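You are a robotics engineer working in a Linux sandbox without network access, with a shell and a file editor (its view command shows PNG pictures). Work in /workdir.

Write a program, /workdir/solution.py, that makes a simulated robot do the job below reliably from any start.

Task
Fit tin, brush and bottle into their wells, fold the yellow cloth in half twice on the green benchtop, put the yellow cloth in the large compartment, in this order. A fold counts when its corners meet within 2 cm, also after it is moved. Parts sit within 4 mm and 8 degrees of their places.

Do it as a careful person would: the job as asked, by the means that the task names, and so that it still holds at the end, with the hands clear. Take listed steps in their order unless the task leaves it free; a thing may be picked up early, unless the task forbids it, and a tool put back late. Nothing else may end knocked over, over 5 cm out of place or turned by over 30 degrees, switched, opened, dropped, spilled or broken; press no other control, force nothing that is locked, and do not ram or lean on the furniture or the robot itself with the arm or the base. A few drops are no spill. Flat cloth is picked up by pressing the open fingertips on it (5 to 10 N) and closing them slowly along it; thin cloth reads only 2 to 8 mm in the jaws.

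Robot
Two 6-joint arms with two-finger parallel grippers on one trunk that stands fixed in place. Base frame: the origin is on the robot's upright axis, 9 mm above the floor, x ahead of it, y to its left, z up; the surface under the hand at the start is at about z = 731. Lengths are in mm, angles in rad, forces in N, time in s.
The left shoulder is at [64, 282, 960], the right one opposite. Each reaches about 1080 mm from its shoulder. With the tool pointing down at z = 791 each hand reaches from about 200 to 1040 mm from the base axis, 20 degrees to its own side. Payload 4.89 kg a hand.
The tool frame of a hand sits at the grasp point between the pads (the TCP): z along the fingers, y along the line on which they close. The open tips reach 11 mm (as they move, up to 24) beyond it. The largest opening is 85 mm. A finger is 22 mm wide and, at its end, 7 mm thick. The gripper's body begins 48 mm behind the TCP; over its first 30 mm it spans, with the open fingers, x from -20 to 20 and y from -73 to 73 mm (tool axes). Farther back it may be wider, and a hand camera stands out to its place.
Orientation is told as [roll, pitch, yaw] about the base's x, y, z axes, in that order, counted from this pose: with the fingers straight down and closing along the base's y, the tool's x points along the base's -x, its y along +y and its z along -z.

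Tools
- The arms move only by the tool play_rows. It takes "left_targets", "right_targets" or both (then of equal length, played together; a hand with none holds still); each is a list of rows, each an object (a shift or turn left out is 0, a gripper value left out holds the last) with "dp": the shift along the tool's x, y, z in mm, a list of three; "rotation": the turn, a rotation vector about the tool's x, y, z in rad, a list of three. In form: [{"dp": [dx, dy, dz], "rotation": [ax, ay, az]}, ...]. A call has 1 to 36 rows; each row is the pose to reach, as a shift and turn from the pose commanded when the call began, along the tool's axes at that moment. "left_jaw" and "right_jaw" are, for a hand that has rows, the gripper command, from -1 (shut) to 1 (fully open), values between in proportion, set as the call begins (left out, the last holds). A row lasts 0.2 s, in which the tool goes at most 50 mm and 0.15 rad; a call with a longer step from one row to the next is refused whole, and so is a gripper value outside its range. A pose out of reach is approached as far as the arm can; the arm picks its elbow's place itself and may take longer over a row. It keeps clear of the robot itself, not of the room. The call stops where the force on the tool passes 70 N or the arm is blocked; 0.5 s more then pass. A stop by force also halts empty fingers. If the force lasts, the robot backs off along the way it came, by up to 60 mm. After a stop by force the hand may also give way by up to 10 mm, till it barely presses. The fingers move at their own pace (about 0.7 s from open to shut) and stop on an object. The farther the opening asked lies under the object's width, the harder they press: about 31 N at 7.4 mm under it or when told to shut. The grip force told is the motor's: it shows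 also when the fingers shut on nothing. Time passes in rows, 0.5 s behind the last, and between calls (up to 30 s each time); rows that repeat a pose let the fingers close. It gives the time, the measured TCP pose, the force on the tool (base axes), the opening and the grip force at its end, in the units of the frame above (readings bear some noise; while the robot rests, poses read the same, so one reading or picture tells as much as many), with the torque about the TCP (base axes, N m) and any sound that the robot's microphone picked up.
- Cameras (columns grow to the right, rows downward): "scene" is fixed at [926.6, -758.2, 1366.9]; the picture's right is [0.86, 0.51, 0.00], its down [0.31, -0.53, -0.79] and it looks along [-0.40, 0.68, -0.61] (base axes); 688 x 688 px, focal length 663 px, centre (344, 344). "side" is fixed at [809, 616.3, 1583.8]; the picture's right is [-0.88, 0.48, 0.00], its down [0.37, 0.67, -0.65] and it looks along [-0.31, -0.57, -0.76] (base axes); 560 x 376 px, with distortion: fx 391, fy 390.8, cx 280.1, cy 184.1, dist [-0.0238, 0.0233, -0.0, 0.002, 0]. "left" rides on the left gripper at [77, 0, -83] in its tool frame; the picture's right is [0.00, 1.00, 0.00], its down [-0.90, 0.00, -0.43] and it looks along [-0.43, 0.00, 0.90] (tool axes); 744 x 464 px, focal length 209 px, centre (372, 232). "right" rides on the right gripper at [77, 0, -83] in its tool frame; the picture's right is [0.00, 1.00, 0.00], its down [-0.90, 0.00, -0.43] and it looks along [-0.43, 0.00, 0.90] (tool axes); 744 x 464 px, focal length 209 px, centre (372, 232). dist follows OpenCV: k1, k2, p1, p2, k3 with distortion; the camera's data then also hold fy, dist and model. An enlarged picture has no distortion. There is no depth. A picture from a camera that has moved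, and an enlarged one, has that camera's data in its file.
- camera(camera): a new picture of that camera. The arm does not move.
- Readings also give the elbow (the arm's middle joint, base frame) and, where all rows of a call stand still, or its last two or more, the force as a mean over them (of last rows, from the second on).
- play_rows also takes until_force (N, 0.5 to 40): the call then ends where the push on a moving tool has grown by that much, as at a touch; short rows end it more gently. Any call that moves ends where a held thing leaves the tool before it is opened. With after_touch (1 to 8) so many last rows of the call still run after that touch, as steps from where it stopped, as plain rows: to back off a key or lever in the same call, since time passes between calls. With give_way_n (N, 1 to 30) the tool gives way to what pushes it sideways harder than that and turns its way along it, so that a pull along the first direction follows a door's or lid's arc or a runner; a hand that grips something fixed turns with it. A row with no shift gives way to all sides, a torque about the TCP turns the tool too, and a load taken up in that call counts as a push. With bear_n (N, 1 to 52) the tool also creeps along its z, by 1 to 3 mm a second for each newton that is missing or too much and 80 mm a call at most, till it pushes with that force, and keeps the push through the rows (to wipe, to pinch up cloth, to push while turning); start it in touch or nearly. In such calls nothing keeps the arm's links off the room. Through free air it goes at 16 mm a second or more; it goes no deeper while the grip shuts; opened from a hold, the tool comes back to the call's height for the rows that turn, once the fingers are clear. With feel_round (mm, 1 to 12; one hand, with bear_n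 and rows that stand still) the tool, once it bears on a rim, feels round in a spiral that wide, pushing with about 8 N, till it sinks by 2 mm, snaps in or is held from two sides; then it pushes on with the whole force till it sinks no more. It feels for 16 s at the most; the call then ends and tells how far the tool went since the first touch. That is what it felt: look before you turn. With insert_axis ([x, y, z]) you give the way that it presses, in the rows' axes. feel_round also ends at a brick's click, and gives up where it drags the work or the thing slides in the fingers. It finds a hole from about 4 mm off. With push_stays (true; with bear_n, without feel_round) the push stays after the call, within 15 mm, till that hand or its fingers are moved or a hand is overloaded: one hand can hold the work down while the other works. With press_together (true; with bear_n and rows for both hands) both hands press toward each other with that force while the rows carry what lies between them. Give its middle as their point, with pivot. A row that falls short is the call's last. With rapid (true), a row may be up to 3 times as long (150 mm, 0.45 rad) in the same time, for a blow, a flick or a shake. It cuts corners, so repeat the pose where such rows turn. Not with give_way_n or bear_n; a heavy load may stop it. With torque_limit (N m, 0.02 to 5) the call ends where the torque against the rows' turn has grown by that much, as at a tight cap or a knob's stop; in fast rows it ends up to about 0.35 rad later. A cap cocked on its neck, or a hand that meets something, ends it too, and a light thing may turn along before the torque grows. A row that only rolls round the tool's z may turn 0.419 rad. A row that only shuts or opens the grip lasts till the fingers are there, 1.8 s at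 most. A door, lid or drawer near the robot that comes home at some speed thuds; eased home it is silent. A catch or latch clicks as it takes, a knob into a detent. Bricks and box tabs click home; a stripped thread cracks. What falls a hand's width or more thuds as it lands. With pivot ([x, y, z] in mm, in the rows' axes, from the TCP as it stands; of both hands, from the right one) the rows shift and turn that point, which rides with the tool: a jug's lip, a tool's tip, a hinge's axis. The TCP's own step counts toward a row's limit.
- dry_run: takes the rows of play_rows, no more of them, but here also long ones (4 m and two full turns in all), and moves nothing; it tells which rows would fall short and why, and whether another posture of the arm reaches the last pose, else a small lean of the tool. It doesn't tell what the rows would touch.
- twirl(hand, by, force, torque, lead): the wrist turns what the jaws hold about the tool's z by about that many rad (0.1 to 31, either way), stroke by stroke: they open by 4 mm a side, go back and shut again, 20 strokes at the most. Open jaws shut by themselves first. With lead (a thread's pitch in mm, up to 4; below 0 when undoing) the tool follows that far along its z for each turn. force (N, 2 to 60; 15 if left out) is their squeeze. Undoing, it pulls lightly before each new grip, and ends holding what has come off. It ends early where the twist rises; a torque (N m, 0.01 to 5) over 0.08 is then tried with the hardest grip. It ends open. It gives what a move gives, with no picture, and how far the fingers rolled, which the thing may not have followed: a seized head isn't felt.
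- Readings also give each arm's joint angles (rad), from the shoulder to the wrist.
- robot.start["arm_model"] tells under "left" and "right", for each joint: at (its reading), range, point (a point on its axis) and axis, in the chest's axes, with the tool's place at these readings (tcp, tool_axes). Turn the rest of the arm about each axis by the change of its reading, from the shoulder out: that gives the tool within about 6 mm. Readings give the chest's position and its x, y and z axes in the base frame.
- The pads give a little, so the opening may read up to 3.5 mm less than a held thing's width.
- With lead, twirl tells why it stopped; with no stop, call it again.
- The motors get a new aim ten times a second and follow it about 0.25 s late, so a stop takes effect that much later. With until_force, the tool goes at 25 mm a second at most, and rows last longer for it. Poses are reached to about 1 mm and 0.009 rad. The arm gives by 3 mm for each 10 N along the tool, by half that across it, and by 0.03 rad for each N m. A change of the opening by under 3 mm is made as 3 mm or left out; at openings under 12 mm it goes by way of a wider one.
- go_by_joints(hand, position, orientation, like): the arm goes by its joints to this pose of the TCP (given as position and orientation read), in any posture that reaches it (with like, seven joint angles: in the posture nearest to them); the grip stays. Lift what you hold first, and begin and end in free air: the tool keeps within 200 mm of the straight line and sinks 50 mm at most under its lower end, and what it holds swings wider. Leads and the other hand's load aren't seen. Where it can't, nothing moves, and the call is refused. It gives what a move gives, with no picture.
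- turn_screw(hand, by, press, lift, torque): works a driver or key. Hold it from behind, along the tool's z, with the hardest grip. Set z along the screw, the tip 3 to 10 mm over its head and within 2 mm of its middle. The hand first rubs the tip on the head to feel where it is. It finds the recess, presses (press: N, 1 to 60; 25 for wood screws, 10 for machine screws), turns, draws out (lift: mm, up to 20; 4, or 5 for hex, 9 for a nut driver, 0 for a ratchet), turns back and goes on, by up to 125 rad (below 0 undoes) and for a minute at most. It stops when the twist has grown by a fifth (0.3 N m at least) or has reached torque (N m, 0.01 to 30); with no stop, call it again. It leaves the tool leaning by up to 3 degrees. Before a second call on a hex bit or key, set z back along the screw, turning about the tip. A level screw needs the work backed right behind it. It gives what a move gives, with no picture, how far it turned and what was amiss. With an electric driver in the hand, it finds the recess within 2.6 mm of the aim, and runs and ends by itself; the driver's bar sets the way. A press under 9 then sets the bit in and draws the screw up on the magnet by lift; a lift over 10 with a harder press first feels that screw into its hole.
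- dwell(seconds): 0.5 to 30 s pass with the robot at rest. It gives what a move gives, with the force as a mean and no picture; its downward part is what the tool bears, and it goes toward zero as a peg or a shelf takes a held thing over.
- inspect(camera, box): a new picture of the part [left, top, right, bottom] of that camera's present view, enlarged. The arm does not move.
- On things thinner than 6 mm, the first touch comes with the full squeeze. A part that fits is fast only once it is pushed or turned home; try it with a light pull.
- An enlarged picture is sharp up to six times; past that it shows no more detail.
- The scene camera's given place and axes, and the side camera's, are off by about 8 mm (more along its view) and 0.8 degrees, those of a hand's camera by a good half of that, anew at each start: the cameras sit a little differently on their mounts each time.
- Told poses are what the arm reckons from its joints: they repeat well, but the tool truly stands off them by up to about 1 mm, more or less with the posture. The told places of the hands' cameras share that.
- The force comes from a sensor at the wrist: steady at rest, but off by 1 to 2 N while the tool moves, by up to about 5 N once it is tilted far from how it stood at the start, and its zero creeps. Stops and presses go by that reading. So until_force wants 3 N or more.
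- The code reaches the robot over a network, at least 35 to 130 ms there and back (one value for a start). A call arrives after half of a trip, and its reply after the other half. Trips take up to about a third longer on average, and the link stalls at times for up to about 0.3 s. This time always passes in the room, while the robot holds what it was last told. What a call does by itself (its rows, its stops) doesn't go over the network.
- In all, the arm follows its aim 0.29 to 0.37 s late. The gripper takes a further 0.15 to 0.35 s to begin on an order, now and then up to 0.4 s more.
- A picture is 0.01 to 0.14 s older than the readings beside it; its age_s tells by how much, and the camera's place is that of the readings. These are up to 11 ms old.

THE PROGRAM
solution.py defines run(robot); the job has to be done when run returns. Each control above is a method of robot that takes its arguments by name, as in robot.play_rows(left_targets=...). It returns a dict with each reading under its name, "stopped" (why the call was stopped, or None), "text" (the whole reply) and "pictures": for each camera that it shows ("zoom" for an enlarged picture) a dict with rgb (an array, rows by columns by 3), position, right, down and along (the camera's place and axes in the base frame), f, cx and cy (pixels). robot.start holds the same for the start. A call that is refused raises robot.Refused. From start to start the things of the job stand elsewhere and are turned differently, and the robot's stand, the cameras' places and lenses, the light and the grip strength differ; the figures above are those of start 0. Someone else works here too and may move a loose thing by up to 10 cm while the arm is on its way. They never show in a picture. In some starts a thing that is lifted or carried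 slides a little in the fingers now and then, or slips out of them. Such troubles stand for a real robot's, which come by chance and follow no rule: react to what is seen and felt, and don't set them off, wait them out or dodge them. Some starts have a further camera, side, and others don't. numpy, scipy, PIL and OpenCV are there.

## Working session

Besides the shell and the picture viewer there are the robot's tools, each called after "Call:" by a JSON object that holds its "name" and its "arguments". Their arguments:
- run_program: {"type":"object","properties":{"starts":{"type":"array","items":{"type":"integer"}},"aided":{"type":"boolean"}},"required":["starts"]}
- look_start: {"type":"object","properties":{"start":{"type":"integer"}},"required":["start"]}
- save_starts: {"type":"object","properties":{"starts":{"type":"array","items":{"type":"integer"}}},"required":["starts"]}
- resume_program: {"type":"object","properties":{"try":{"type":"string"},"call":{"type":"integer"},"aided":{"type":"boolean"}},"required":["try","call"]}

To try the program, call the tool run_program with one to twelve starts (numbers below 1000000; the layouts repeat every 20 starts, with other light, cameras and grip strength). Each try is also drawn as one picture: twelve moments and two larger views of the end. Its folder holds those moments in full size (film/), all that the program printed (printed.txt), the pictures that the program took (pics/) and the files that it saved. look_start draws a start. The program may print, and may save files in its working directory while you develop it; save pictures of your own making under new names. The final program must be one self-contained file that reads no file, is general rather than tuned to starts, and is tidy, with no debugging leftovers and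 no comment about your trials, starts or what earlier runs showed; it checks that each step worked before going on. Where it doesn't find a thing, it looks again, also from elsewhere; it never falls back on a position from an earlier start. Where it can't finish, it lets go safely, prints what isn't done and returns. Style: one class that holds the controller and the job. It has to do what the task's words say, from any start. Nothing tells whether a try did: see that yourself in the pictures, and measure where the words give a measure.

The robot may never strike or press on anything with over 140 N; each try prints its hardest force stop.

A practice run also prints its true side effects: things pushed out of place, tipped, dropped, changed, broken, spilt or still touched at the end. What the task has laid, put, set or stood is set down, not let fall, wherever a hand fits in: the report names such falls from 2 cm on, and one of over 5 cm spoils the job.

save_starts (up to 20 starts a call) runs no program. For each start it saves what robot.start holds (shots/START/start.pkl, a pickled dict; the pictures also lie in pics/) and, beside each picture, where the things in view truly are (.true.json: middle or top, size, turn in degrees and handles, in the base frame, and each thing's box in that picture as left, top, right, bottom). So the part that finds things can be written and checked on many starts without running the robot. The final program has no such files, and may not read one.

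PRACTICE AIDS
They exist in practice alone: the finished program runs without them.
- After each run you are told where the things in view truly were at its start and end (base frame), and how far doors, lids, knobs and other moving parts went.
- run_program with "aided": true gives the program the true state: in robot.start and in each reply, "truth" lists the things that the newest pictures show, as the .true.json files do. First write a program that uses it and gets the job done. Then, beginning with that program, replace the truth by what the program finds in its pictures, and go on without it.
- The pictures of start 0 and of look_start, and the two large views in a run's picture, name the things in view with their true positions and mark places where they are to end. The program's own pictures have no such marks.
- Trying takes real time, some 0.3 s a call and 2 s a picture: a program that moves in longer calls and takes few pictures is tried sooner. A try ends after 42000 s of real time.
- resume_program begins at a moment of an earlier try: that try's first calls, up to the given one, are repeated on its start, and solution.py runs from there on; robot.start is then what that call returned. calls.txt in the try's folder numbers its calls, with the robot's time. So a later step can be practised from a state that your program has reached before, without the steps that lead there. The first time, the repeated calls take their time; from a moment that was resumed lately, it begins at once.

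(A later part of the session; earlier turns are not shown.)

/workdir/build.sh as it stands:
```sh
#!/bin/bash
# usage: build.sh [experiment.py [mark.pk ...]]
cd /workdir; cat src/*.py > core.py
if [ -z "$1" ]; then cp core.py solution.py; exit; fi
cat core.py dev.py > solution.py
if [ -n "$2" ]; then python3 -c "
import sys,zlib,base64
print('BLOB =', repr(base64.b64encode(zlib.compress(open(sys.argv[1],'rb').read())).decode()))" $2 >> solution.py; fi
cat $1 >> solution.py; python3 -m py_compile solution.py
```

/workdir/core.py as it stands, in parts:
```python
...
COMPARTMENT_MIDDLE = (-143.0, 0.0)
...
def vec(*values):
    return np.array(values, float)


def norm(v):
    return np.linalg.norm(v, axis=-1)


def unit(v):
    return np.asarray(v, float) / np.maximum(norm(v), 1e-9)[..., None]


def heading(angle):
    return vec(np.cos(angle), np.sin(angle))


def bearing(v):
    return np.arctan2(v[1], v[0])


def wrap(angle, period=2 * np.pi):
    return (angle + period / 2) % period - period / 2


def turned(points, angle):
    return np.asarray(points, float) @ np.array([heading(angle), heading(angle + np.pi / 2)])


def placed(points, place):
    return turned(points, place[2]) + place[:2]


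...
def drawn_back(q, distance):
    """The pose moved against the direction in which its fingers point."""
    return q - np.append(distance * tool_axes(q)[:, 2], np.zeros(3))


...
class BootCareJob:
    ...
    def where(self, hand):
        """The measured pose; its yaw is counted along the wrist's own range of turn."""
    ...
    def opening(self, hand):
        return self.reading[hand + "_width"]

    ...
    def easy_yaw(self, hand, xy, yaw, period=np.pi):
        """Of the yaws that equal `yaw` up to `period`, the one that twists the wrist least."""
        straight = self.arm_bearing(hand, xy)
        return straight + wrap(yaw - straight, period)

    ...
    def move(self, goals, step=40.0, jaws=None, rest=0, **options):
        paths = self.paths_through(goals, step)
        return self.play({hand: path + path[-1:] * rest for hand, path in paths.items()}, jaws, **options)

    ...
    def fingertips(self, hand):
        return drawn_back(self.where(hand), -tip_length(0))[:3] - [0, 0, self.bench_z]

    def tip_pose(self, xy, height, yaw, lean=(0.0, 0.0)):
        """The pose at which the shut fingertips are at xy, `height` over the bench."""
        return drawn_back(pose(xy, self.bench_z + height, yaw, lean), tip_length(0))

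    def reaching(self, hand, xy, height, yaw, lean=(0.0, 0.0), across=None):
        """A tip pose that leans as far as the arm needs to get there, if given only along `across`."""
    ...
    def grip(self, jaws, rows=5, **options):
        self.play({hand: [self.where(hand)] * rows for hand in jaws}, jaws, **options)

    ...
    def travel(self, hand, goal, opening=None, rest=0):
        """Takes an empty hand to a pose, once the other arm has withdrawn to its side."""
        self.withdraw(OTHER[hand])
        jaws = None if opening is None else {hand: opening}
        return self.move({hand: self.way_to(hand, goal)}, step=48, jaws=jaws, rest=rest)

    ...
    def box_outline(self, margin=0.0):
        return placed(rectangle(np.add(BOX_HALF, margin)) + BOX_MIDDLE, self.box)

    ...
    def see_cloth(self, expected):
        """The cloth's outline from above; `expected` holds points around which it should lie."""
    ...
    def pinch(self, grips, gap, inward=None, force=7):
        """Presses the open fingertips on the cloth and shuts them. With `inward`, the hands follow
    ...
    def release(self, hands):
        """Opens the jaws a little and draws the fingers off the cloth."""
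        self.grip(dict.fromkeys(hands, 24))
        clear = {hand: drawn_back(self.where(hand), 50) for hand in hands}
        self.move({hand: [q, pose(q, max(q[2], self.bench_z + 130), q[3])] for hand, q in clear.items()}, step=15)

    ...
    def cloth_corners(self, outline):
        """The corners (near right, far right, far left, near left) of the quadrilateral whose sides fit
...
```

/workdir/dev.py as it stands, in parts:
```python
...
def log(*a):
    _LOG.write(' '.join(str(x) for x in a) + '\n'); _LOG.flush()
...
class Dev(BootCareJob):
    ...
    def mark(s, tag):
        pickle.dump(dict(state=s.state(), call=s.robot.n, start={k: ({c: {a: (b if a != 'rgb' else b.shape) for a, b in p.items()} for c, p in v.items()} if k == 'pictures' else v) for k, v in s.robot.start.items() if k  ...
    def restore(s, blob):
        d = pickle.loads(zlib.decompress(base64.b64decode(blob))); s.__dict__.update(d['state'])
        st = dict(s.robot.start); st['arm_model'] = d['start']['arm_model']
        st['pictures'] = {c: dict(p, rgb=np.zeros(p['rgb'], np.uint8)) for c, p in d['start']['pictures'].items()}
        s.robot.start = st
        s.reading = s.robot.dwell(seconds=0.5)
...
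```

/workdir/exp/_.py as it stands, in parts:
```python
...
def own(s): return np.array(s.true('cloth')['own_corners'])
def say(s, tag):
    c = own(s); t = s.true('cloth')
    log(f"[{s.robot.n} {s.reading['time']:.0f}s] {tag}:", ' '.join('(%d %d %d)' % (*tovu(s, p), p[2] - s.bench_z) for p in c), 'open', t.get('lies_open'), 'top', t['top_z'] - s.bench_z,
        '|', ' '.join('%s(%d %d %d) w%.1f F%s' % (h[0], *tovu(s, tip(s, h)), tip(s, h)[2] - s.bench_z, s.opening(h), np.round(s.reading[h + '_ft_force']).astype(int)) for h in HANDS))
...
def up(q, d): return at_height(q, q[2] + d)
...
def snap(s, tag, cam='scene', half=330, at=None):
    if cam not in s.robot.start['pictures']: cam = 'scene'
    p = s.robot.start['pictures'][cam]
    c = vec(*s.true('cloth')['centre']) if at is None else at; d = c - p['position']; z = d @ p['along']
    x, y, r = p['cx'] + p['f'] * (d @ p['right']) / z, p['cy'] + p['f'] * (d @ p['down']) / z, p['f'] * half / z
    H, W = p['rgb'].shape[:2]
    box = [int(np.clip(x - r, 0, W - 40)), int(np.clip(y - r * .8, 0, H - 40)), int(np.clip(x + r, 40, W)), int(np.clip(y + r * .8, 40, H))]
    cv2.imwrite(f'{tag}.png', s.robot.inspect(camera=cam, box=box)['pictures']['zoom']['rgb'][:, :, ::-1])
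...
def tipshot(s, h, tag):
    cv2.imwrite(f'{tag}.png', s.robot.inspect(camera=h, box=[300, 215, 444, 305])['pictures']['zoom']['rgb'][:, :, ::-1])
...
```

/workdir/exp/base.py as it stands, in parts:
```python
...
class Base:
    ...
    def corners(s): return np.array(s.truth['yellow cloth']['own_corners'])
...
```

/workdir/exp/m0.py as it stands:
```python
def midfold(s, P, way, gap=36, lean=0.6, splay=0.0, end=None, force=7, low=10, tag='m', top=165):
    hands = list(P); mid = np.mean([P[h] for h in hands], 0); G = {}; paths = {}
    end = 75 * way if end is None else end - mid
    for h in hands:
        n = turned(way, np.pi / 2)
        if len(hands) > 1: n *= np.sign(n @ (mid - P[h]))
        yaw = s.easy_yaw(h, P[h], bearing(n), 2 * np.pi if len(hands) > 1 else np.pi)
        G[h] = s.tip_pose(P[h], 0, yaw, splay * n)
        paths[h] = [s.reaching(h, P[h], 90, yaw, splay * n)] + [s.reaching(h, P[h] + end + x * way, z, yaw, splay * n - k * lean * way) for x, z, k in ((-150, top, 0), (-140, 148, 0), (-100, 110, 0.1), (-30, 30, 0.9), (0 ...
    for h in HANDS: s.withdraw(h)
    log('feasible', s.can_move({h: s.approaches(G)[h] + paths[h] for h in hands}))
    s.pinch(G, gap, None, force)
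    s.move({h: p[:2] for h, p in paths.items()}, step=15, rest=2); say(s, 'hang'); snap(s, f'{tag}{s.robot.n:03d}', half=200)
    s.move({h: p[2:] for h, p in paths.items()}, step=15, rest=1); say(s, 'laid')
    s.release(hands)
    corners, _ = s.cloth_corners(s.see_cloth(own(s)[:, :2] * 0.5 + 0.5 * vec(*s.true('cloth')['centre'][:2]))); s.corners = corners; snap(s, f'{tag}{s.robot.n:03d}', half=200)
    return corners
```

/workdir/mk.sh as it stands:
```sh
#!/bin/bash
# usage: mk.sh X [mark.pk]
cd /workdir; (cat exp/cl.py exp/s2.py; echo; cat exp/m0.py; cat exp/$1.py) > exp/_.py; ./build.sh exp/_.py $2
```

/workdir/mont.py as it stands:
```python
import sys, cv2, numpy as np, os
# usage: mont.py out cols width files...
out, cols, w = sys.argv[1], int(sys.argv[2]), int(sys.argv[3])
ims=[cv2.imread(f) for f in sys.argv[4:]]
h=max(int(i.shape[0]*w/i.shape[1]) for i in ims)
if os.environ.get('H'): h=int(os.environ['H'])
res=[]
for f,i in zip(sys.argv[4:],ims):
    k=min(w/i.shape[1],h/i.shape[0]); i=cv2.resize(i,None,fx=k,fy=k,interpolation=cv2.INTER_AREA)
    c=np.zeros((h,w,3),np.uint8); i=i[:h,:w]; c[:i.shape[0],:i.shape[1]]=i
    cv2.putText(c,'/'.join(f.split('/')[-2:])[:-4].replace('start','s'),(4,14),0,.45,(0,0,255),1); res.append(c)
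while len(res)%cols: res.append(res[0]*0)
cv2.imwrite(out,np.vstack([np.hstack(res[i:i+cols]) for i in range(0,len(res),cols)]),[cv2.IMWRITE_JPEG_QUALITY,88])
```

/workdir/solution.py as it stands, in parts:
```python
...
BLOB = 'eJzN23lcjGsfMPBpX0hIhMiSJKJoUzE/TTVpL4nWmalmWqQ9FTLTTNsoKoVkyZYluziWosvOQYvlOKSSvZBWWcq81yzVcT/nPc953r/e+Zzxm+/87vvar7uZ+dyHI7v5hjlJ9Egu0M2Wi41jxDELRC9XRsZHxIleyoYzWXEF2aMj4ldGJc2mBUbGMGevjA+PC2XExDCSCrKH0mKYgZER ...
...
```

Call:
{"name": "resume_program", "arguments": {"try": "020_start0", "call": 259, "aided": true}}

```text
start 0: the program ran to its end; ended at 836 s after 40 calls; force stops 0; side effects: none; picture: runs/028_start0/film.png
truly, at the start (base frame, mm): red balm tin middle [557.0, 405.0, 743.0], turned 30.0 degrees; boot brush middle [581.0, 296.0, 745.0], turned 75.0 degrees; small oil bottle middle [532.0, 163.0, 764.0], turned -27.0 degrees; yellow cloth middle [764.0, 230.0, 752.0], its own corners [[713.0, 371.0, 736.0], [737.0, 219.0, 731.0], [889.0, 146.0, 731.0], [675.0, 188.0, 731.0]], 28% lying open; green benchtop top [816.0, -4.0, 731.0], turned -86.0 degrees; large compartment top [644.0, -351.0, 735.0], turned -86.0 degrees; black care box middle [684.0, -348.0, 746.0], turned -86.0 degrees
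truly, at the end (base frame, mm): red balm tin middle [557.0, 405.0, 743.0], turned 30.0 degrees; boot brush middle [476.0, 543.0, 745.0], turned 35.0 degrees; yellow cloth middle [641.0, 13.0, 737.0], its own corners [[724.0, 69.0, 734.0], [712.0, 86.0, 742.0], [685.0, 110.0, 731.0], [672.0, 65.0, 731.0]], 28% lying open; green benchtop top [816.0, -4.0, 731.0], turned -86.0 degrees; large compartment top [644.0, -351.0, 735.0], turned -86.0 degrees; black care box middle [684.0, -348.0, 746.0], turned -86.0 degrees
```

```bash
cd /workdir && R=runs/028_start0; cat $R/log.txt; H=280 python3 mont.py view/m.jpg 4 440 $(ls $R/[tmd]0*.png | sort -t/ -k3.2) $(ls $R/v*.png | sed -n '2~2p')
```

```text
feasible True
[7 764s] pinch: (-23 -126 0) (-16 184 8) (-286 192 9) (-298 -110 6) open 0.89 top 18.799999999999955 | l(-150 153 1) w2.3 F[ 2 -1  6] r(-160 -77 1) w2.0 F[0 0 6]
[10 769s] hang: (-91 -119 19) (-65 185 25) (-84 183 18) (-97 -117 21) open 0.07 top 176.79999999999995 | l(-76 151 161) w2.3 F[0 0 0] r(-86 -78 162) w2.0 F[ 0 -1  1]
[12 773s] laid: (-97 -121 5) (-93 184 13) (-97 188 0) (-109 -117 6) open 0.49 top 21.799999999999955 | l(-226 155 9) w2.3 F[-1  0  2] r(-236 -75 10) w2.0 F[ 0 -1  1]
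SEE [19 788s] (-98 -121 5) (-93 184 12) (-97 188 0) (-109 -117 5) open 0.5 quad [313. 158. 314. 157.] stray 8 [-3.  4.  8.  1.] [11, 14, 303, 306, 306, 310]
MARK once call 20
feasible True
[27 813s] pinch: (-96 -107 6) (-91 166 13) (-88 171 0) (-102 -105 5) open 0.45 top 21.799999999999955 | l(-103 34 2) w2.3 F[ 1 -1  6] r(-233 42 2) w4.3 F[-1 -2  7]
[30 817s] hang: (-89 83 22) (-97 138 30) (-119 129 0) (-131 81 2) open 0.09 top 177.79999999999995 | l(-101 109 162) w2.3 F[1 0 0] r(-230 116 163) w4.0 F[-1 -1  1]
[32 822s] laid: (-85 79 2) (-97 96 11) (-122 121 0) (-138 78 0) open 0.25 top 30.799999999999955 | l(-105 -39 13) w2.3 F[1 0 0] r(-237 -33 14) w4.0 F[0 0 1]
   STOP 35 stopped in row 7 (left hand): the arm was blocked (arm near the other arm); the commanded pose is now the measured one
   TEXT 35 ['left hand (row 7: the arm would meet the other arm; short by 8.0 mm and 0.035 rad)', 'right hand(row 7: the arm would meet the other arm; short by 8.0 mm and 0.035 rad)']
SEE [39 836s] (-86 79 2) (-97 97 10) (-122 122 0) (-138 78 0) open 0.28 quad [155. 164. 185. 163.] stray 28 [ 0.  4. 28.  3.] [22, 38, 46, 47, 52, 57]
MARK twice call 40
END 836.0 real 200.85596418380737 cpu 1.143910652
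```

View /workdir/view/m.jpg

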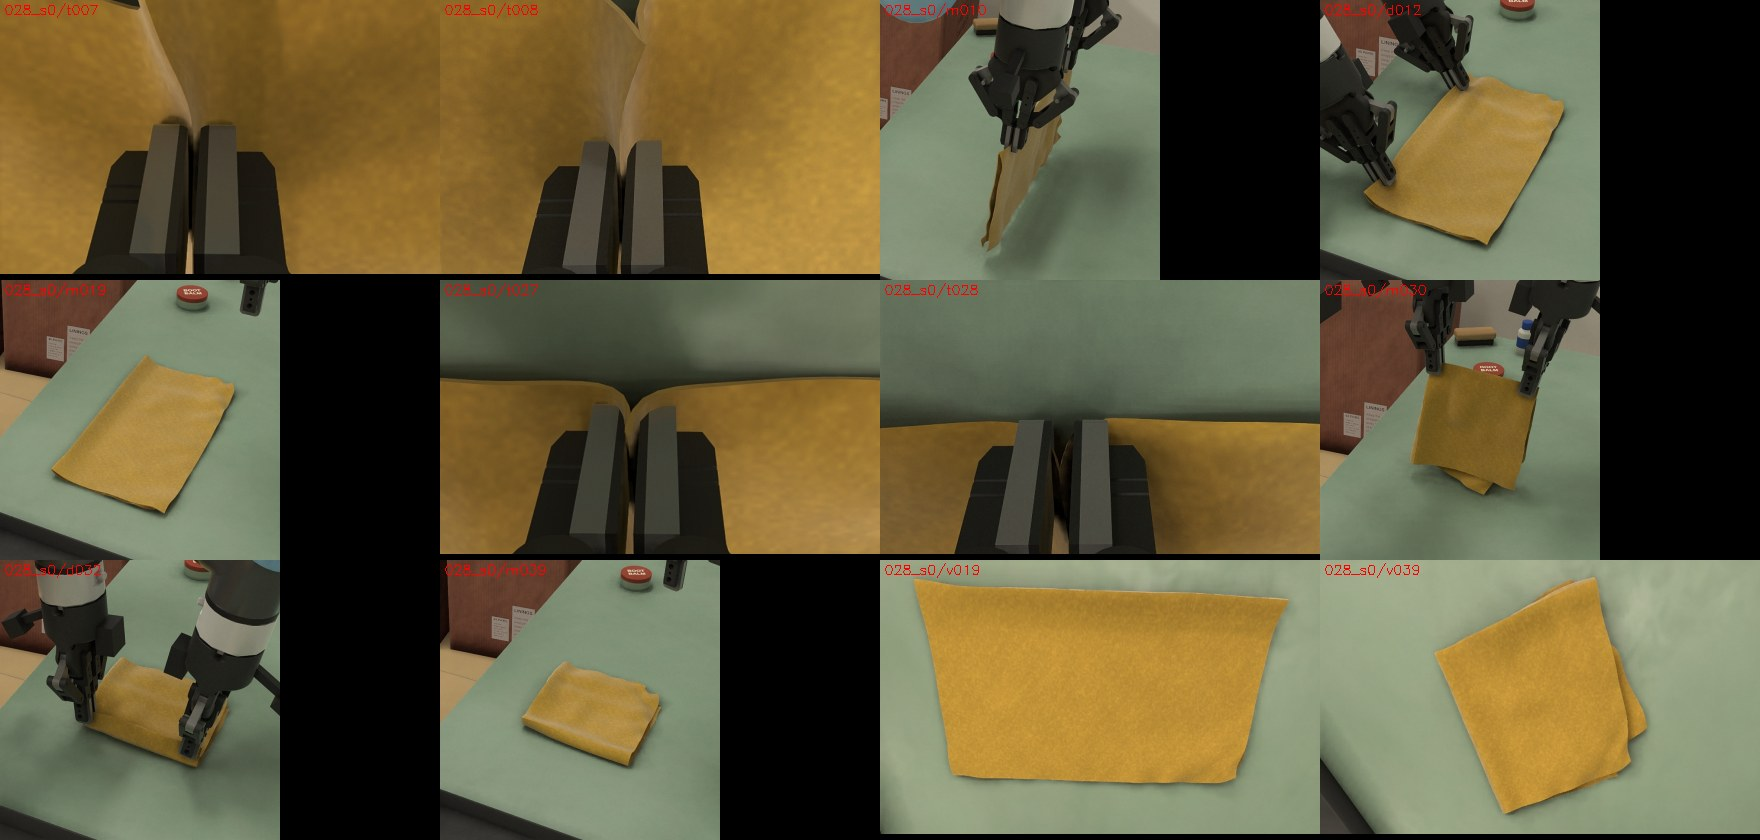

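```bash
cd /workdir && sed -n '277,282p' runs/028_start0/calls.txt | cut -c1-150; cat > exp/m2.py <<'EOF'
def nip(s, h, xy, yaw, gap, force, hover=22):
    s.move({h: [s.tip_pose(s.fingertips(h)[:2], hover, yaw), s.tip_pose(xy, hover, yaw), s.tip_pose(xy, 7, yaw)]}, step=10, jaws={h: gap})
    s.grip({h: gap}, rows=6, bear_n=force); z = s.fingertips(h)[2]; s.grip({h: 0}, rows=7, bear_n=force)
    return round(z, 1), s.opening(h)
@guarded
def run(s):
    s.restore(BLOB); s.folding = 1; c = s.corners; h = 'right'
    way = unit(c[0] + c[1] - c[2] - c[3]); far = turned(way, np.pi / 2); hem = (c[1] + c[2]) / 2; spine = (c[0] + c[3]) / 2
    yaw = s.easy_yaw(h, hem, bearing(far))
    if RUN == 29:
        s.travel(h, s.tip_pose(hem, 40, yaw), 36)
        for off, inset, gap, force in ((-100, 14, 36, 20), (100, 14, 36, 40), (-35, 2, 36, 7), (35, 14, 36, 2.5)):
            r = nip(s, h, hem + off * way - inset * far, yaw, gap, force); s.move({h: up(s.where(h), 25)}, step=8, rest=1); tipshot(s, h, f't{s.robot.n:03d}')
            log(off, inset, gap, force, r, s.opening(h)); s.move({h: up(s.where(h), -18)}, step=8); s.grip({h: 36})
        return
    s.travel(h, s.tip_pose(spine + 14 * far, 40, yaw), 36)
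    for inset in (14, 45, 76, 107, 138, 76):
        log(inset, nip(s, h, spine + inset * far, yaw, 36, 7, 12)); tipshot(s, h, f't{s.robot.n:03d}'); say(s, 'nip')
        if s.robot.n > 28 and inset == 76: break
        s.move({h: up(s.where(h), 10)}, step=8); s.grip({h: 36}, rows=3)
    P = spine + 76 * far
    path = [s.reaching(h, P, 90, yaw)] + [s.reaching(h, P + (75 + x) * way, z, yaw) for x, z in ((-150, 165), (-140, 148), (-100, 110), (-30, 30), (0, 14))]
    s.move({h: path[:2]}, step=15, rest=2); say(s, 'hang'); snap(s, f'm{s.robot.n:03d}', half=200)
    s.move({h: path[2:]}, step=15, rest=1); say(s, 'laid'); s.release([h])
    s.corners, _ = s.cloth_corners(s.see_cloth(c)); snap(s, f'm{s.robot.n:03d}', half=150); s.mark('twice')
EOF
sed -i '1i import os\nRUN = int(os.path.basename(os.getcwd())[:3])' exp/m0.py; ./mk.sh m2 runs/028_start0/mark_once.pk
```

```text
277 788.1 s camera
278 788.3 s inspect
279 788.4 s inspect
280 793.0 s play_rows
281 793.0 s dry_run
282 801.6 s play_rows
```

Call:
{"name": "resume_program", "arguments": {"try": "028_start0", "call": 279, "aided": true}}

```text
start 0: the program ran to its end; ended at 867 s after 31 calls; force stops 0; side effects: none; picture: runs/029_start0/film.png
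truly, at the start (base frame, mm): red balm tin middle [557.0, 405.0, 743.0], turned 30.0 degrees; boot brush middle [581.0, 296.0, 745.0], turned 75.0 degrees; small oil bottle middle [532.0, 163.0, 764.0], turned -27.0 degrees; yellow cloth middle [764.0, 230.0, 752.0], its own corners [[713.0, 371.0, 736.0], [737.0, 219.0, 731.0], [889.0, 146.0, 731.0], [675.0, 188.0, 731.0]], 28% lying open; green benchtop top [816.0, -4.0, 731.0], turned -86.0 degrees; large compartment top [644.0, -351.0, 735.0], turned -86.0 degrees; black care box middle [684.0, -348.0, 746.0], turned -86.0 degrees
truly, at the end (base frame, mm): red balm tin middle [557.0, 405.0, 743.0], turned 30.0 degrees; boot brush middle [476.0, 543.0, 745.0], turned 35.0 degrees; small oil bottle middle [576.0, 549.0, 764.0], turned 20.0 degrees; yellow cloth middle [661.0, 25.0, 735.0], its own corners [[746.0, -75.0, 734.0], [722.0, 162.0, 750.0], [718.0, 180.0, 731.0], [741.0, -115.0, 737.0]], 48% lying open; green benchtop top [816.0, -4.0, 731.0], turned -86.0 degrees; large compartment top [644.0, -351.0, 735.0], turned -86.0 degrees; black care box middle [684.0, -348.0, 746.0], turned -86.0 degrees
```

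Call:
{"name": "resume_program", "arguments": {"try": "028_start0", "call": 279, "aided": true}}

```text
start 0: the program ran to its end; ended at 883 s after 48 calls; force stops 0; side effects: none; picture: runs/030_start0/film.png
truly, at the start (base frame, mm): red balm tin middle [557.0, 405.0, 743.0], turned 30.0 degrees; boot brush middle [581.0, 296.0, 745.0], turned 75.0 degrees; small oil bottle middle [532.0, 163.0, 764.0], turned -27.0 degrees; yellow cloth middle [764.0, 230.0, 752.0], its own corners [[713.0, 371.0, 736.0], [737.0, 219.0, 731.0], [889.0, 146.0, 731.0], [675.0, 188.0, 731.0]], 28% lying open; green benchtop top [816.0, -4.0, 731.0], turned -86.0 degrees; large compartment top [644.0, -351.0, 735.0], turned -86.0 degrees; black care box middle [684.0, -348.0, 746.0], turned -86.0 degrees
truly, at the end (base frame, mm): red balm tin middle [557.0, 405.0, 743.0], turned 30.0 degrees; boot brush middle [476.0, 543.0, 745.0], turned 35.0 degrees; small oil bottle middle [576.0, 549.0, 764.0], turned 20.0 degrees; yellow cloth middle [639.0, -22.0, 737.0], its own corners [[734.0, 15.0, 734.0], [702.0, 54.0, 749.0], [702.0, 64.0, 734.0], [706.0, 47.0, 731.0]], 28% lying open; green benchtop top [816.0, -4.0, 731.0], turned -86.0 degrees; large compartment top [644.0, -351.0, 735.0], turned -86.0 degrees; black care box middle [684.0, -348.0, 746.0], turned -86.0 degrees
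```

```bash
cd /workdir && cat runs/029_start0/log.txt; R=runs/030_start0; cat $R/log.txt; H=240 python3 mont.py view/m.jpg 5 360 runs/029_start0/t0*.png $(ls $R/[tmd]0*.png | sort -t/ -k3.2) $(ls $R/v*.png | sed -n '2~2p')
```

```text
-100 14 36 20 (np.float64(1.0), 4.0) 3.6
100 14 36 40 (np.float64(-7.8), 88.0) 82.8
   STOP 18 stopped in row 8 (right hand): the held thing left the tool; the commanded pose is now the measured one
-35 2 36 7 (np.float64(1.8), 8.5) 7.6
35 14 36 2.5 (np.float64(6.1), 0.0) 0.0
END 867.4 real 190.58288836479187 cpu 0.656831559
14 (np.float64(1.3), 2.0)
[7 806s] nip: (-114 -117 7) (-113 183 11) (-113 185 0) (-120 -112 5) open 0.47 top 22.799999999999955 | l(-361 740 257) w85.1 F[0 0 1] r(-232 41 2) w2.0 F[1 0 6]
45 (np.float64(1.2), 2.0)
[13 816s] nip: (-113 -111 5) (-116 178 12) (-114 184 0) (-118 -107 4) open 0.45 top 22.799999999999955 | l(-361 740 257) w85.1 F[0 0 1] r(-201 40 2) w2.0 F[ 0 -1  6]
76 (np.float64(1.4), 3.6)
[19 830s] nip: (-103 -88 2) (-112 161 12) (-110 174 0) (-112 -94 6) open 0.42 top 36.799999999999955 | l(-361 740 257) w85.1 F[1 0 1] r(-171 39 2) w3.6 F[0 0 6]
107 (np.float64(1.7), 10.8)
[25 840s] nip: (-93 -72 0) (-104 148 12) (-101 162 0) (-106 -84 6) open 0.41 top 39.799999999999955 | l(-361 740 257) w85.1 F[ 1 -1  1] r(-140 38 3) w10.8 F[-1 -2  6]
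138 (np.float64(1.9), 8.5)
[31 850s] nip: (-80 -54 0) (-93 134 12) (-90 149 0) (-94 -68 6) open 0.4 top 47.799999999999955 | l(-361 740 257) w85.1 F[1 0 1] r(-109 36 2) w8.5 F[ 0 -2  7]
76 (np.float64(1.2), 3.2)
[37 861s] nip: (-86 -48 0) (-97 128 12) (-92 140 0) (-101 -60 6) open 0.35 top 55.799999999999955 | l(-361 740 257) w85.1 F[1 0 0] r(-171 39 2) w3.2 F[-1 -2  6]
[38 865s] hang: (-79 97 80) (-105 134 62) (-105 120 43) (-103 107 56) open 0.07 top 210.79999999999995 | l(-361 740 257) w85.1 F[1 0 1] r(-168 114 162) w3.2 F[ 0 -1  1]
[40 869s] laid: (-80 23 2) (-110 63 20) (-108 75 1) (-106 58 0) open 0.23 top 62.799999999999955 | l(-361 740 257) w85.1 F[1 0 0] r(-174 -35 14) w3.2 F[ 0 -1  2]
SEE [47 883s] (-80 24 2) (-109 65 17) (-108 75 2) (-106 58 0) open 0.28 quad [163. 168. 181. 166.] stray 29 [ 9.  1. 29.  2.] [18, 18, 20, 43, 53, 59]
MARK twice call 48
END 882.6 real 274.1644642353058 cpu 0.915895018
```

View /workdir/view/m.jpg

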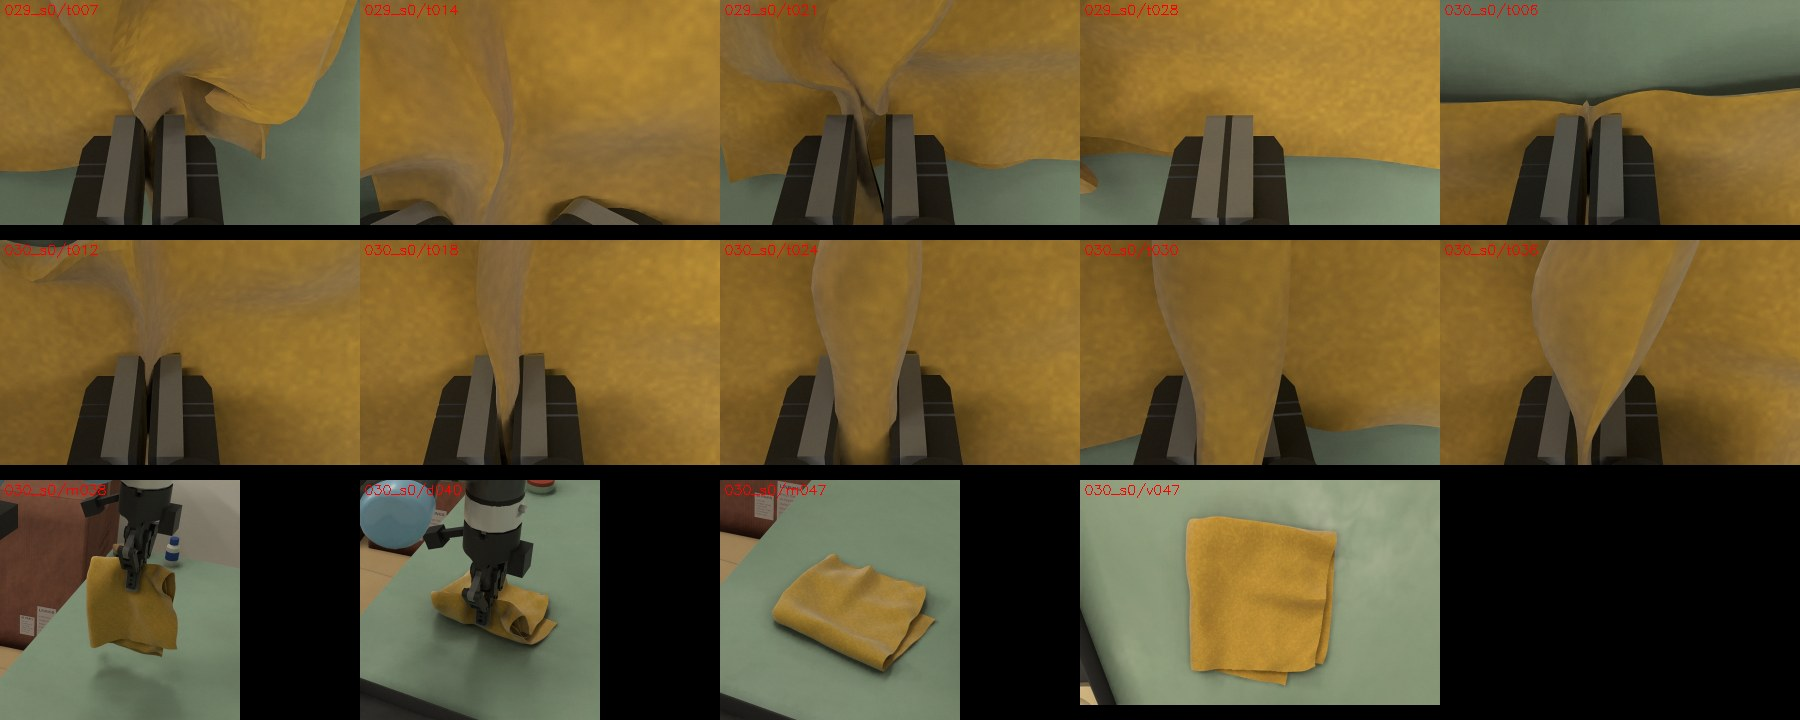

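```bash
cd /workdir && cat > exp/m3.py <<'EOF'
@guarded
def run(s):
    s.restore(BLOB); s.folding = 1; h = 'right'; rng = np.random.default_rng(1)
    L = lambda: vec(norm((own(s)[0] - own(s)[1])[:2]), norm((own(s)[2] - own(s)[3])[:2]))
    for i, (inset, gap, force) in enumerate([(ins, g, f) for ins in (20, 76) for g in (36, 48) for f in (12, 18, 25)] + [(2, 36, 12), (2, 36, 18), (20, 24, 18), (76, 24, 18)]):
        c = own(s)[:, :2]; way = unit(c[0] + c[3] - c[1] - c[2]); far = turned(way, np.pi / 2); hem = c.mean(0)
        yaw = s.easy_yaw(h, hem, bearing(-far), 2 * np.pi) if i == 0 else yaw + wrap(bearing(-far) - yaw); xy = hem - (inset + rng.uniform(-4, 4)) * far + rng.uniform(-3, 3) * way
        s.travel(h, s.tip_pose(xy, 8, yaw), gap); l0 = L()
        s.grip({h: gap}, rows=5, bear_n=force); z = s.fingertips(h)[2]; s.grip({h: 0}, rows=7, bear_n=force); w = s.opening(h); l1 = L()
        s.move({h: s.tip_pose(xy, 45, yaw)}, step=12, rest=1); tipshot(s, h, f't{i:02d}'); l2 = L(); w2 = s.opening(h)
        s.move({h: s.tip_pose(xy, 4, yaw)}, step=8); s.grip({h: 0}, rows=3, bear_n=force); s.grip({h: min(85, (303 - L()).mean() + 3)}, rows=7, bear_n=12); s.move({h: s.tip_pose(xy, 25, yaw)})
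        log(i, (inset, gap, force), 'z %.1f' % z, 'w', w, w2, 'L', l0.round(), 'pinch', (l0 - l1).round(), 'lift', (l0 - l2).round(), 'after', L().round())
        if abs(L() - 303).max() > 25: break
EOF
./mk.sh m3 runs/028_start0/mark_once.pk
```

```text
(no output)
```

Call:
{"name": "resume_program", "arguments": {"try": "028_start0", "call": 279, "aided": true}}

```text
start 0: the program ran to its end; ended at 820 s after 12 calls; force stops 0; side effects: none; picture: runs/031_start0/film.png
truly, at the start (base frame, mm): red balm tin middle [557.0, 405.0, 743.0], turned 30.0 degrees; boot brush middle [581.0, 296.0, 745.0], turned 75.0 degrees; small oil bottle middle [532.0, 163.0, 764.0], turned -27.0 degrees; yellow cloth middle [764.0, 230.0, 752.0], its own corners [[713.0, 371.0, 736.0], [737.0, 219.0, 731.0], [889.0, 146.0, 731.0], [675.0, 188.0, 731.0]], 28% lying open; green benchtop top [816.0, -4.0, 731.0], turned -86.0 degrees; large compartment top [644.0, -351.0, 735.0], turned -86.0 degrees; black care box middle [684.0, -348.0, 746.0], turned -86.0 degrees
truly, at the end (base frame, mm): red balm tin middle [557.0, 405.0, 743.0], turned 30.0 degrees; boot brush middle [476.0, 543.0, 745.0], turned 35.0 degrees; yellow cloth middle [655.0, 19.0, 734.0], its own corners [[741.0, -125.0, 731.0], [736.0, 149.0, 738.0], [718.0, 170.0, 731.0], [723.0, -128.0, 738.0]], 50% lying open; green benchtop top [816.0, -4.0, 731.0], turned -86.0 degrees; large compartment top [644.0, -351.0, 735.0], turned -86.0 degrees; black care box middle [684.0, -348.0, 746.0], turned -86.0 degrees
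```

```bash
cd /workdir && R=runs/031_start0; cat $R/log.txt; H=200 python3 mont.py view/m.jpg 6 300 $R/t*.png
```

```text
0 (20, 36, 12) z 1.3 w 2.9 2.3 L [306. 306.] pinch [39. 33.] lift [60. 33.] after [274. 298.]
END 820.2 real 71.21103191375732 cpu 0.417912167
```

View /workdir/view/m.jpg

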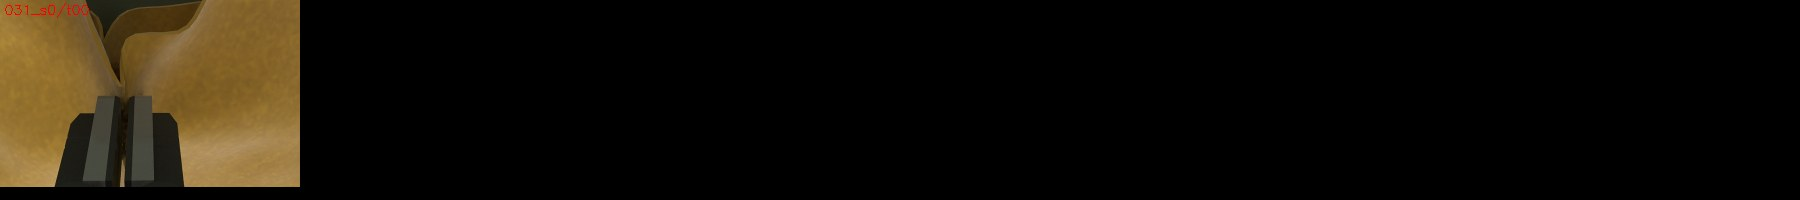

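```bash
cd /workdir && python3 - <<'EOF'
p='exp/m0.py'; s=open(p).read()
s=s.replace("((-150, top, 0), (-140, 148, 0), (-100, 110, 0.1), (-30, 30, 0.9), (0, low, 1))","((-150, 183 - gap / 2, 0), (-140, 166 - gap / 2, 0), (-100, 128 - gap / 2, 0.1), (-30, 30, 0.9), (0, low, 1))")
s=s.replace("    s.release(hands)\n","    s.grip(dict.fromkeys(hands, 24)); s.move({h: drawn_back(s.where(h), 100) for h in hands}, step=15)\n")
s+='''
def stow2(s, corners, gap=50, depth=39, tilt=0.12, force=7):
    spine, leftward = (corners[0] + corners[1]) / 2, unit(corners[2] + corners[3] - corners[0] - corners[1])
    yaw = s.easy_yaw("right", spine, bearing(leftward) + np.pi / 2)
    s.pinch({"right": s.reaching("right", spine + (depth - gap / 2) * leftward, 0, yaw, tilt * leftward)}, gap, leftward, force)
    middle, inward = placed(COMPARTMENT_MIDDLE, s.box), heading(s.box[2] - np.pi / 2)
    turn = wrap(bearing(-inward) - bearing(leftward))
    path = [s.tip_pose(spine, 25, yaw)] + [s.tip_pose(middle + along * inward, height, yaw + turn) for along, height in ((-150, 48), (-40, 48), (10, 30), (90 - depth, 18))]
    for part in (path[:2], path[2:3], path[3:]):
        s.move({"right": part}, step=15, rest=1); say(s, 'stow'); tipshot(s, 'right', f't{s.robot.n:03d}')
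    s.release(["right"]); s.see_cloth(s.box_outline())
'''
open(p,'w').write(s)
EOF
cat > exp/m4.py <<'EOF'
@guarded
def run(s):
    s.restore(BLOB); s.folding = 1; c = s.corners
    way = unit(c[0] + c[1] - c[2] - c[3]); far = turned(way, np.pi / 2); hem = (c[1] + c[2]) / 2; spine = (c[0] + c[3]) / 2
    if RUN == 32: c = midfold(s, dict(right=hem - 72 * far), way, gap=64, force=10, lean=0.0, low=14)
    if RUN == 33: c = midfold(s, dict(left=hem - 16 * far, right=spine + 16 * far), way, gap=64, force=10, splay=0.15, lean=0.0, low=14)
    s.mark('twice'); stow2(s, c, **({} if RUN == 32 else dict(gap=36, depth=24)))
EOF
./mk.sh m4 runs/028_start0/mark_once.pk
```

```text
(no output)
```

Call:
{"name": "resume_program", "arguments": {"try": "028_start0", "call": 279, "aided": true}}

```text
start 0: the program ran to its end; ended at 870 s after 41 calls; force stops 0; side effects: none; picture: runs/032_start0/film.png
truly, at the start (base frame, mm): red balm tin middle [557.0, 405.0, 743.0], turned 30.0 degrees; boot brush middle [581.0, 296.0, 745.0], turned 75.0 degrees; small oil bottle middle [532.0, 163.0, 764.0], turned -27.0 degrees; yellow cloth middle [764.0, 230.0, 752.0], its own corners [[713.0, 371.0, 736.0], [737.0, 219.0, 731.0], [889.0, 146.0, 731.0], [675.0, 188.0, 731.0]], 28% lying open; green benchtop top [816.0, -4.0, 731.0], turned -86.0 degrees; large compartment top [644.0, -351.0, 735.0], turned -86.0 degrees; black care box middle [684.0, -348.0, 746.0], turned -86.0 degrees
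truly, at the end (base frame, mm): red balm tin middle [557.0, 405.0, 743.0], turned 30.0 degrees; boot brush middle [476.0, 543.0, 745.0], turned 35.0 degrees; small oil bottle middle [576.0, 549.0, 764.0], turned 20.0 degrees; yellow cloth middle [650.0, -353.0, 741.0], its own corners [[717.0, -280.0, 736.0], [706.0, -281.0, 754.0], [735.0, -288.0, 735.0], [704.0, -282.0, 737.0]], 26% lying open; green benchtop top [816.0, -4.0, 731.0], turned -86.0 degrees; large compartment top [644.0, -351.0, 735.0], turned -86.0 degrees; black care box middle [684.0, -348.0, 746.0], turned -86.0 degrees
```

Call:
{"name": "resume_program", "arguments": {"try": "028_start0", "call": 279, "aided": true}}

```text
start 0: the program ran to its end; ended at 875 s after 43 calls; force stops 0; side effects: none; picture: runs/033_start0/film.png
truly, at the start (base frame, mm): red balm tin middle [557.0, 405.0, 743.0], turned 30.0 degrees; boot brush middle [581.0, 296.0, 745.0], turned 75.0 degrees; small oil bottle middle [532.0, 163.0, 764.0], turned -27.0 degrees; yellow cloth middle [764.0, 230.0, 752.0], its own corners [[713.0, 371.0, 736.0], [737.0, 219.0, 731.0], [889.0, 146.0, 731.0], [675.0, 188.0, 731.0]], 28% lying open; green benchtop top [816.0, -4.0, 731.0], turned -86.0 degrees; large compartment top [644.0, -351.0, 735.0], turned -86.0 degrees; black care box middle [684.0, -348.0, 746.0], turned -86.0 degrees
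truly, at the end (base frame, mm): red balm tin middle [557.0, 405.0, 743.0], turned 30.0 degrees; boot brush middle [476.0, 543.0, 745.0], turned 35.0 degrees; small oil bottle middle [576.0, 549.0, 764.0], turned 20.0 degrees; yellow cloth middle [642.0, -343.0, 740.0], its own corners [[716.0, -272.0, 737.0], [704.0, -278.0, 750.0], [677.0, -245.0, 763.0], [706.0, -267.0, 742.0]], 28% lying open; green benchtop top [816.0, -4.0, 731.0], turned -86.0 degrees; large compartment top [644.0, -351.0, 735.0], turned -86.0 degrees; black care box middle [684.0, -348.0, 746.0], turned -86.0 degrees
```

```bash
cd /workdir && F=""; for R in runs/03[23]_start0; do cut -c1-200 $R/log.txt | sed 's/l(-36[^r]*//'; F="$F $(ls $R/[tm]0*.png | sort -t/ -k3.2) $(ls $R/v*.png | sed -n '2~2p')"; done; H=210 python3 mont.py view/m.jpg 5 330 $F
```

```text
feasible True
[7 808s] pinch: (-92 -93 6) (-74 136 13) (-74 142 0) (-103 -89 6) open 0.41 top 38.799999999999955 | r(-160 37 2) w7.9 F[ 0  0 10]
[9 812s] hang: (-87 87 23) (-110 147 27) (-77 131 36) (-98 98 23) open 0.1 top 173.79999999999995 | r(-160 111 146) w3.6 F[ 0 -1  1]
[11 816s] laid: (-87 63 1) (-112 79 28) (-75 68 0) (-100 67 0) open 0.23 top 42.799999999999955 | r(-164 -37 15) w3.6 F[0 0 4]
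SEE [17 829s] (-87 64 1) (-107 85 20) (-75 70 0) (-100 68 0) open 0.26 quad [169. 157. 151. 161.] stray 16 [-0. -0.  6. 16.] [13, 14, 25, 27, 35, 41]
MARK twice call 18
[28 853s] pinch: (-83 65 0) (-102 87 21) (-71 71 0) (-95 69 0) open 0.23 top 39.799999999999955 | r(-169 -25 3) w3.2 F[ 1 -1  7]
[30 856s] stow: (-110 -97 1) (-124 -78 16) (-96 -93 0) (-121 -93 0) open 0.22 top 83.79999999999995 | r(-195 -183 47) w3.2 F[0 0 1]
[32 858s] stow: (-116 -197 0) (-133 -178 18) (-103 -202 0) (-130 -196 1) open 0.21 top 88.79999999999995 | r(-195 -294 47) w3.2 F[0 0 2]
[34 861s] stow: (-118 -268 5) (-130 -272 28) (-100 -277 6) (-133 -271 5) open 0.23 top 60.799999999999955 | r(-195 -384 18) w3.2 F[0 0 2]
SEE [41 869s] (-118 -268 4) (-129 -268 22) (-100 -277 3) (-131 -269 5) open 0.26 quad [168. 157. 148. 168.] stray 30 [ 1.  1.  6. 30.] [13, 17, 20, 21, 32, 35]
END 869.4 real 198.94641041755676 cpu 1.037745075
feasible True
[8 812s] pinch: (-96 -92 6) (-95 155 12) (-99 169 0) (-103 -88 5) open 0.41 top 34.799999999999955 | l(-105 34 2) w3.6 F[ 1  0 10] r(-230 41 2) w3.6 F[ 1 -1 10]
[11 816s] hang: (-88 101 20) (-97 135 28) (-118 125 0) (-100 110 22) open 0.07 top 175.79999999999995 | l(-102 110 145) w3.6 F[0 0 0] r(-228 116 146) w3.6 F[ 0 -1  0]
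[13 820s] laid: (-88 66 2) (-101 79 19) (-120 108 0) (-99 71 0) open 0.24 top 44.799999999999955 | l(-109 -40 14) w3.6 F[1 1 2] r(-234 -33 15) w3.6 F[0 0 2]
SEE [19 834s] (-88 66 2) (-101 79 19) (-120 108 0) (-99 71 0) open 0.28 quad [157. 162. 184. 160.] stray 29 [ 1.  2. 29. -2.] [12, 21, 25, 40, 43, 53]
MARK twice call 20
[30 857s] pinch: (-87 73 1) (-101 83 16) (-119 115 0) (-97 78 1) open 0.27 top 19.799999999999955 | r(-171 -48 2) w2.0 F[ 1 -3  7]
[32 860s] stow: (-108 -67 1) (-123 -64 18) (-141 -26 0) (-120 -61 4) open 0.25 top 60.799999999999955 | r(-194 -183 45) w2.0 F[0 0 1]
[34 863s] stow: (-116 -170 1) (-127 -165 14) (-150 -128 0) (-126 -162 3) open 0.25 top 63.799999999999955 | r(-196 -294 48) w2.0 F[0 0 2]
[36 866s] stow: (-118 -260 5) (-130 -265 18) (-155 -230 31) (-128 -255 10) open 0.27 top 32.799999999999955 | r(-195 -399 17) w2.0 F[0 0 1]
SEE [43 875s] (-118 -260 5) (-130 -265 18) (-155 -230 31) (-128 -254 10) open 0.28 quad [168. 160. 193. 164.] stray 29 [ 5.  5. 29.  7.] [12, 14, 19, 42, 45, 54]
END 875.0 real 210.01741409301758 cpu 1.226897953
```

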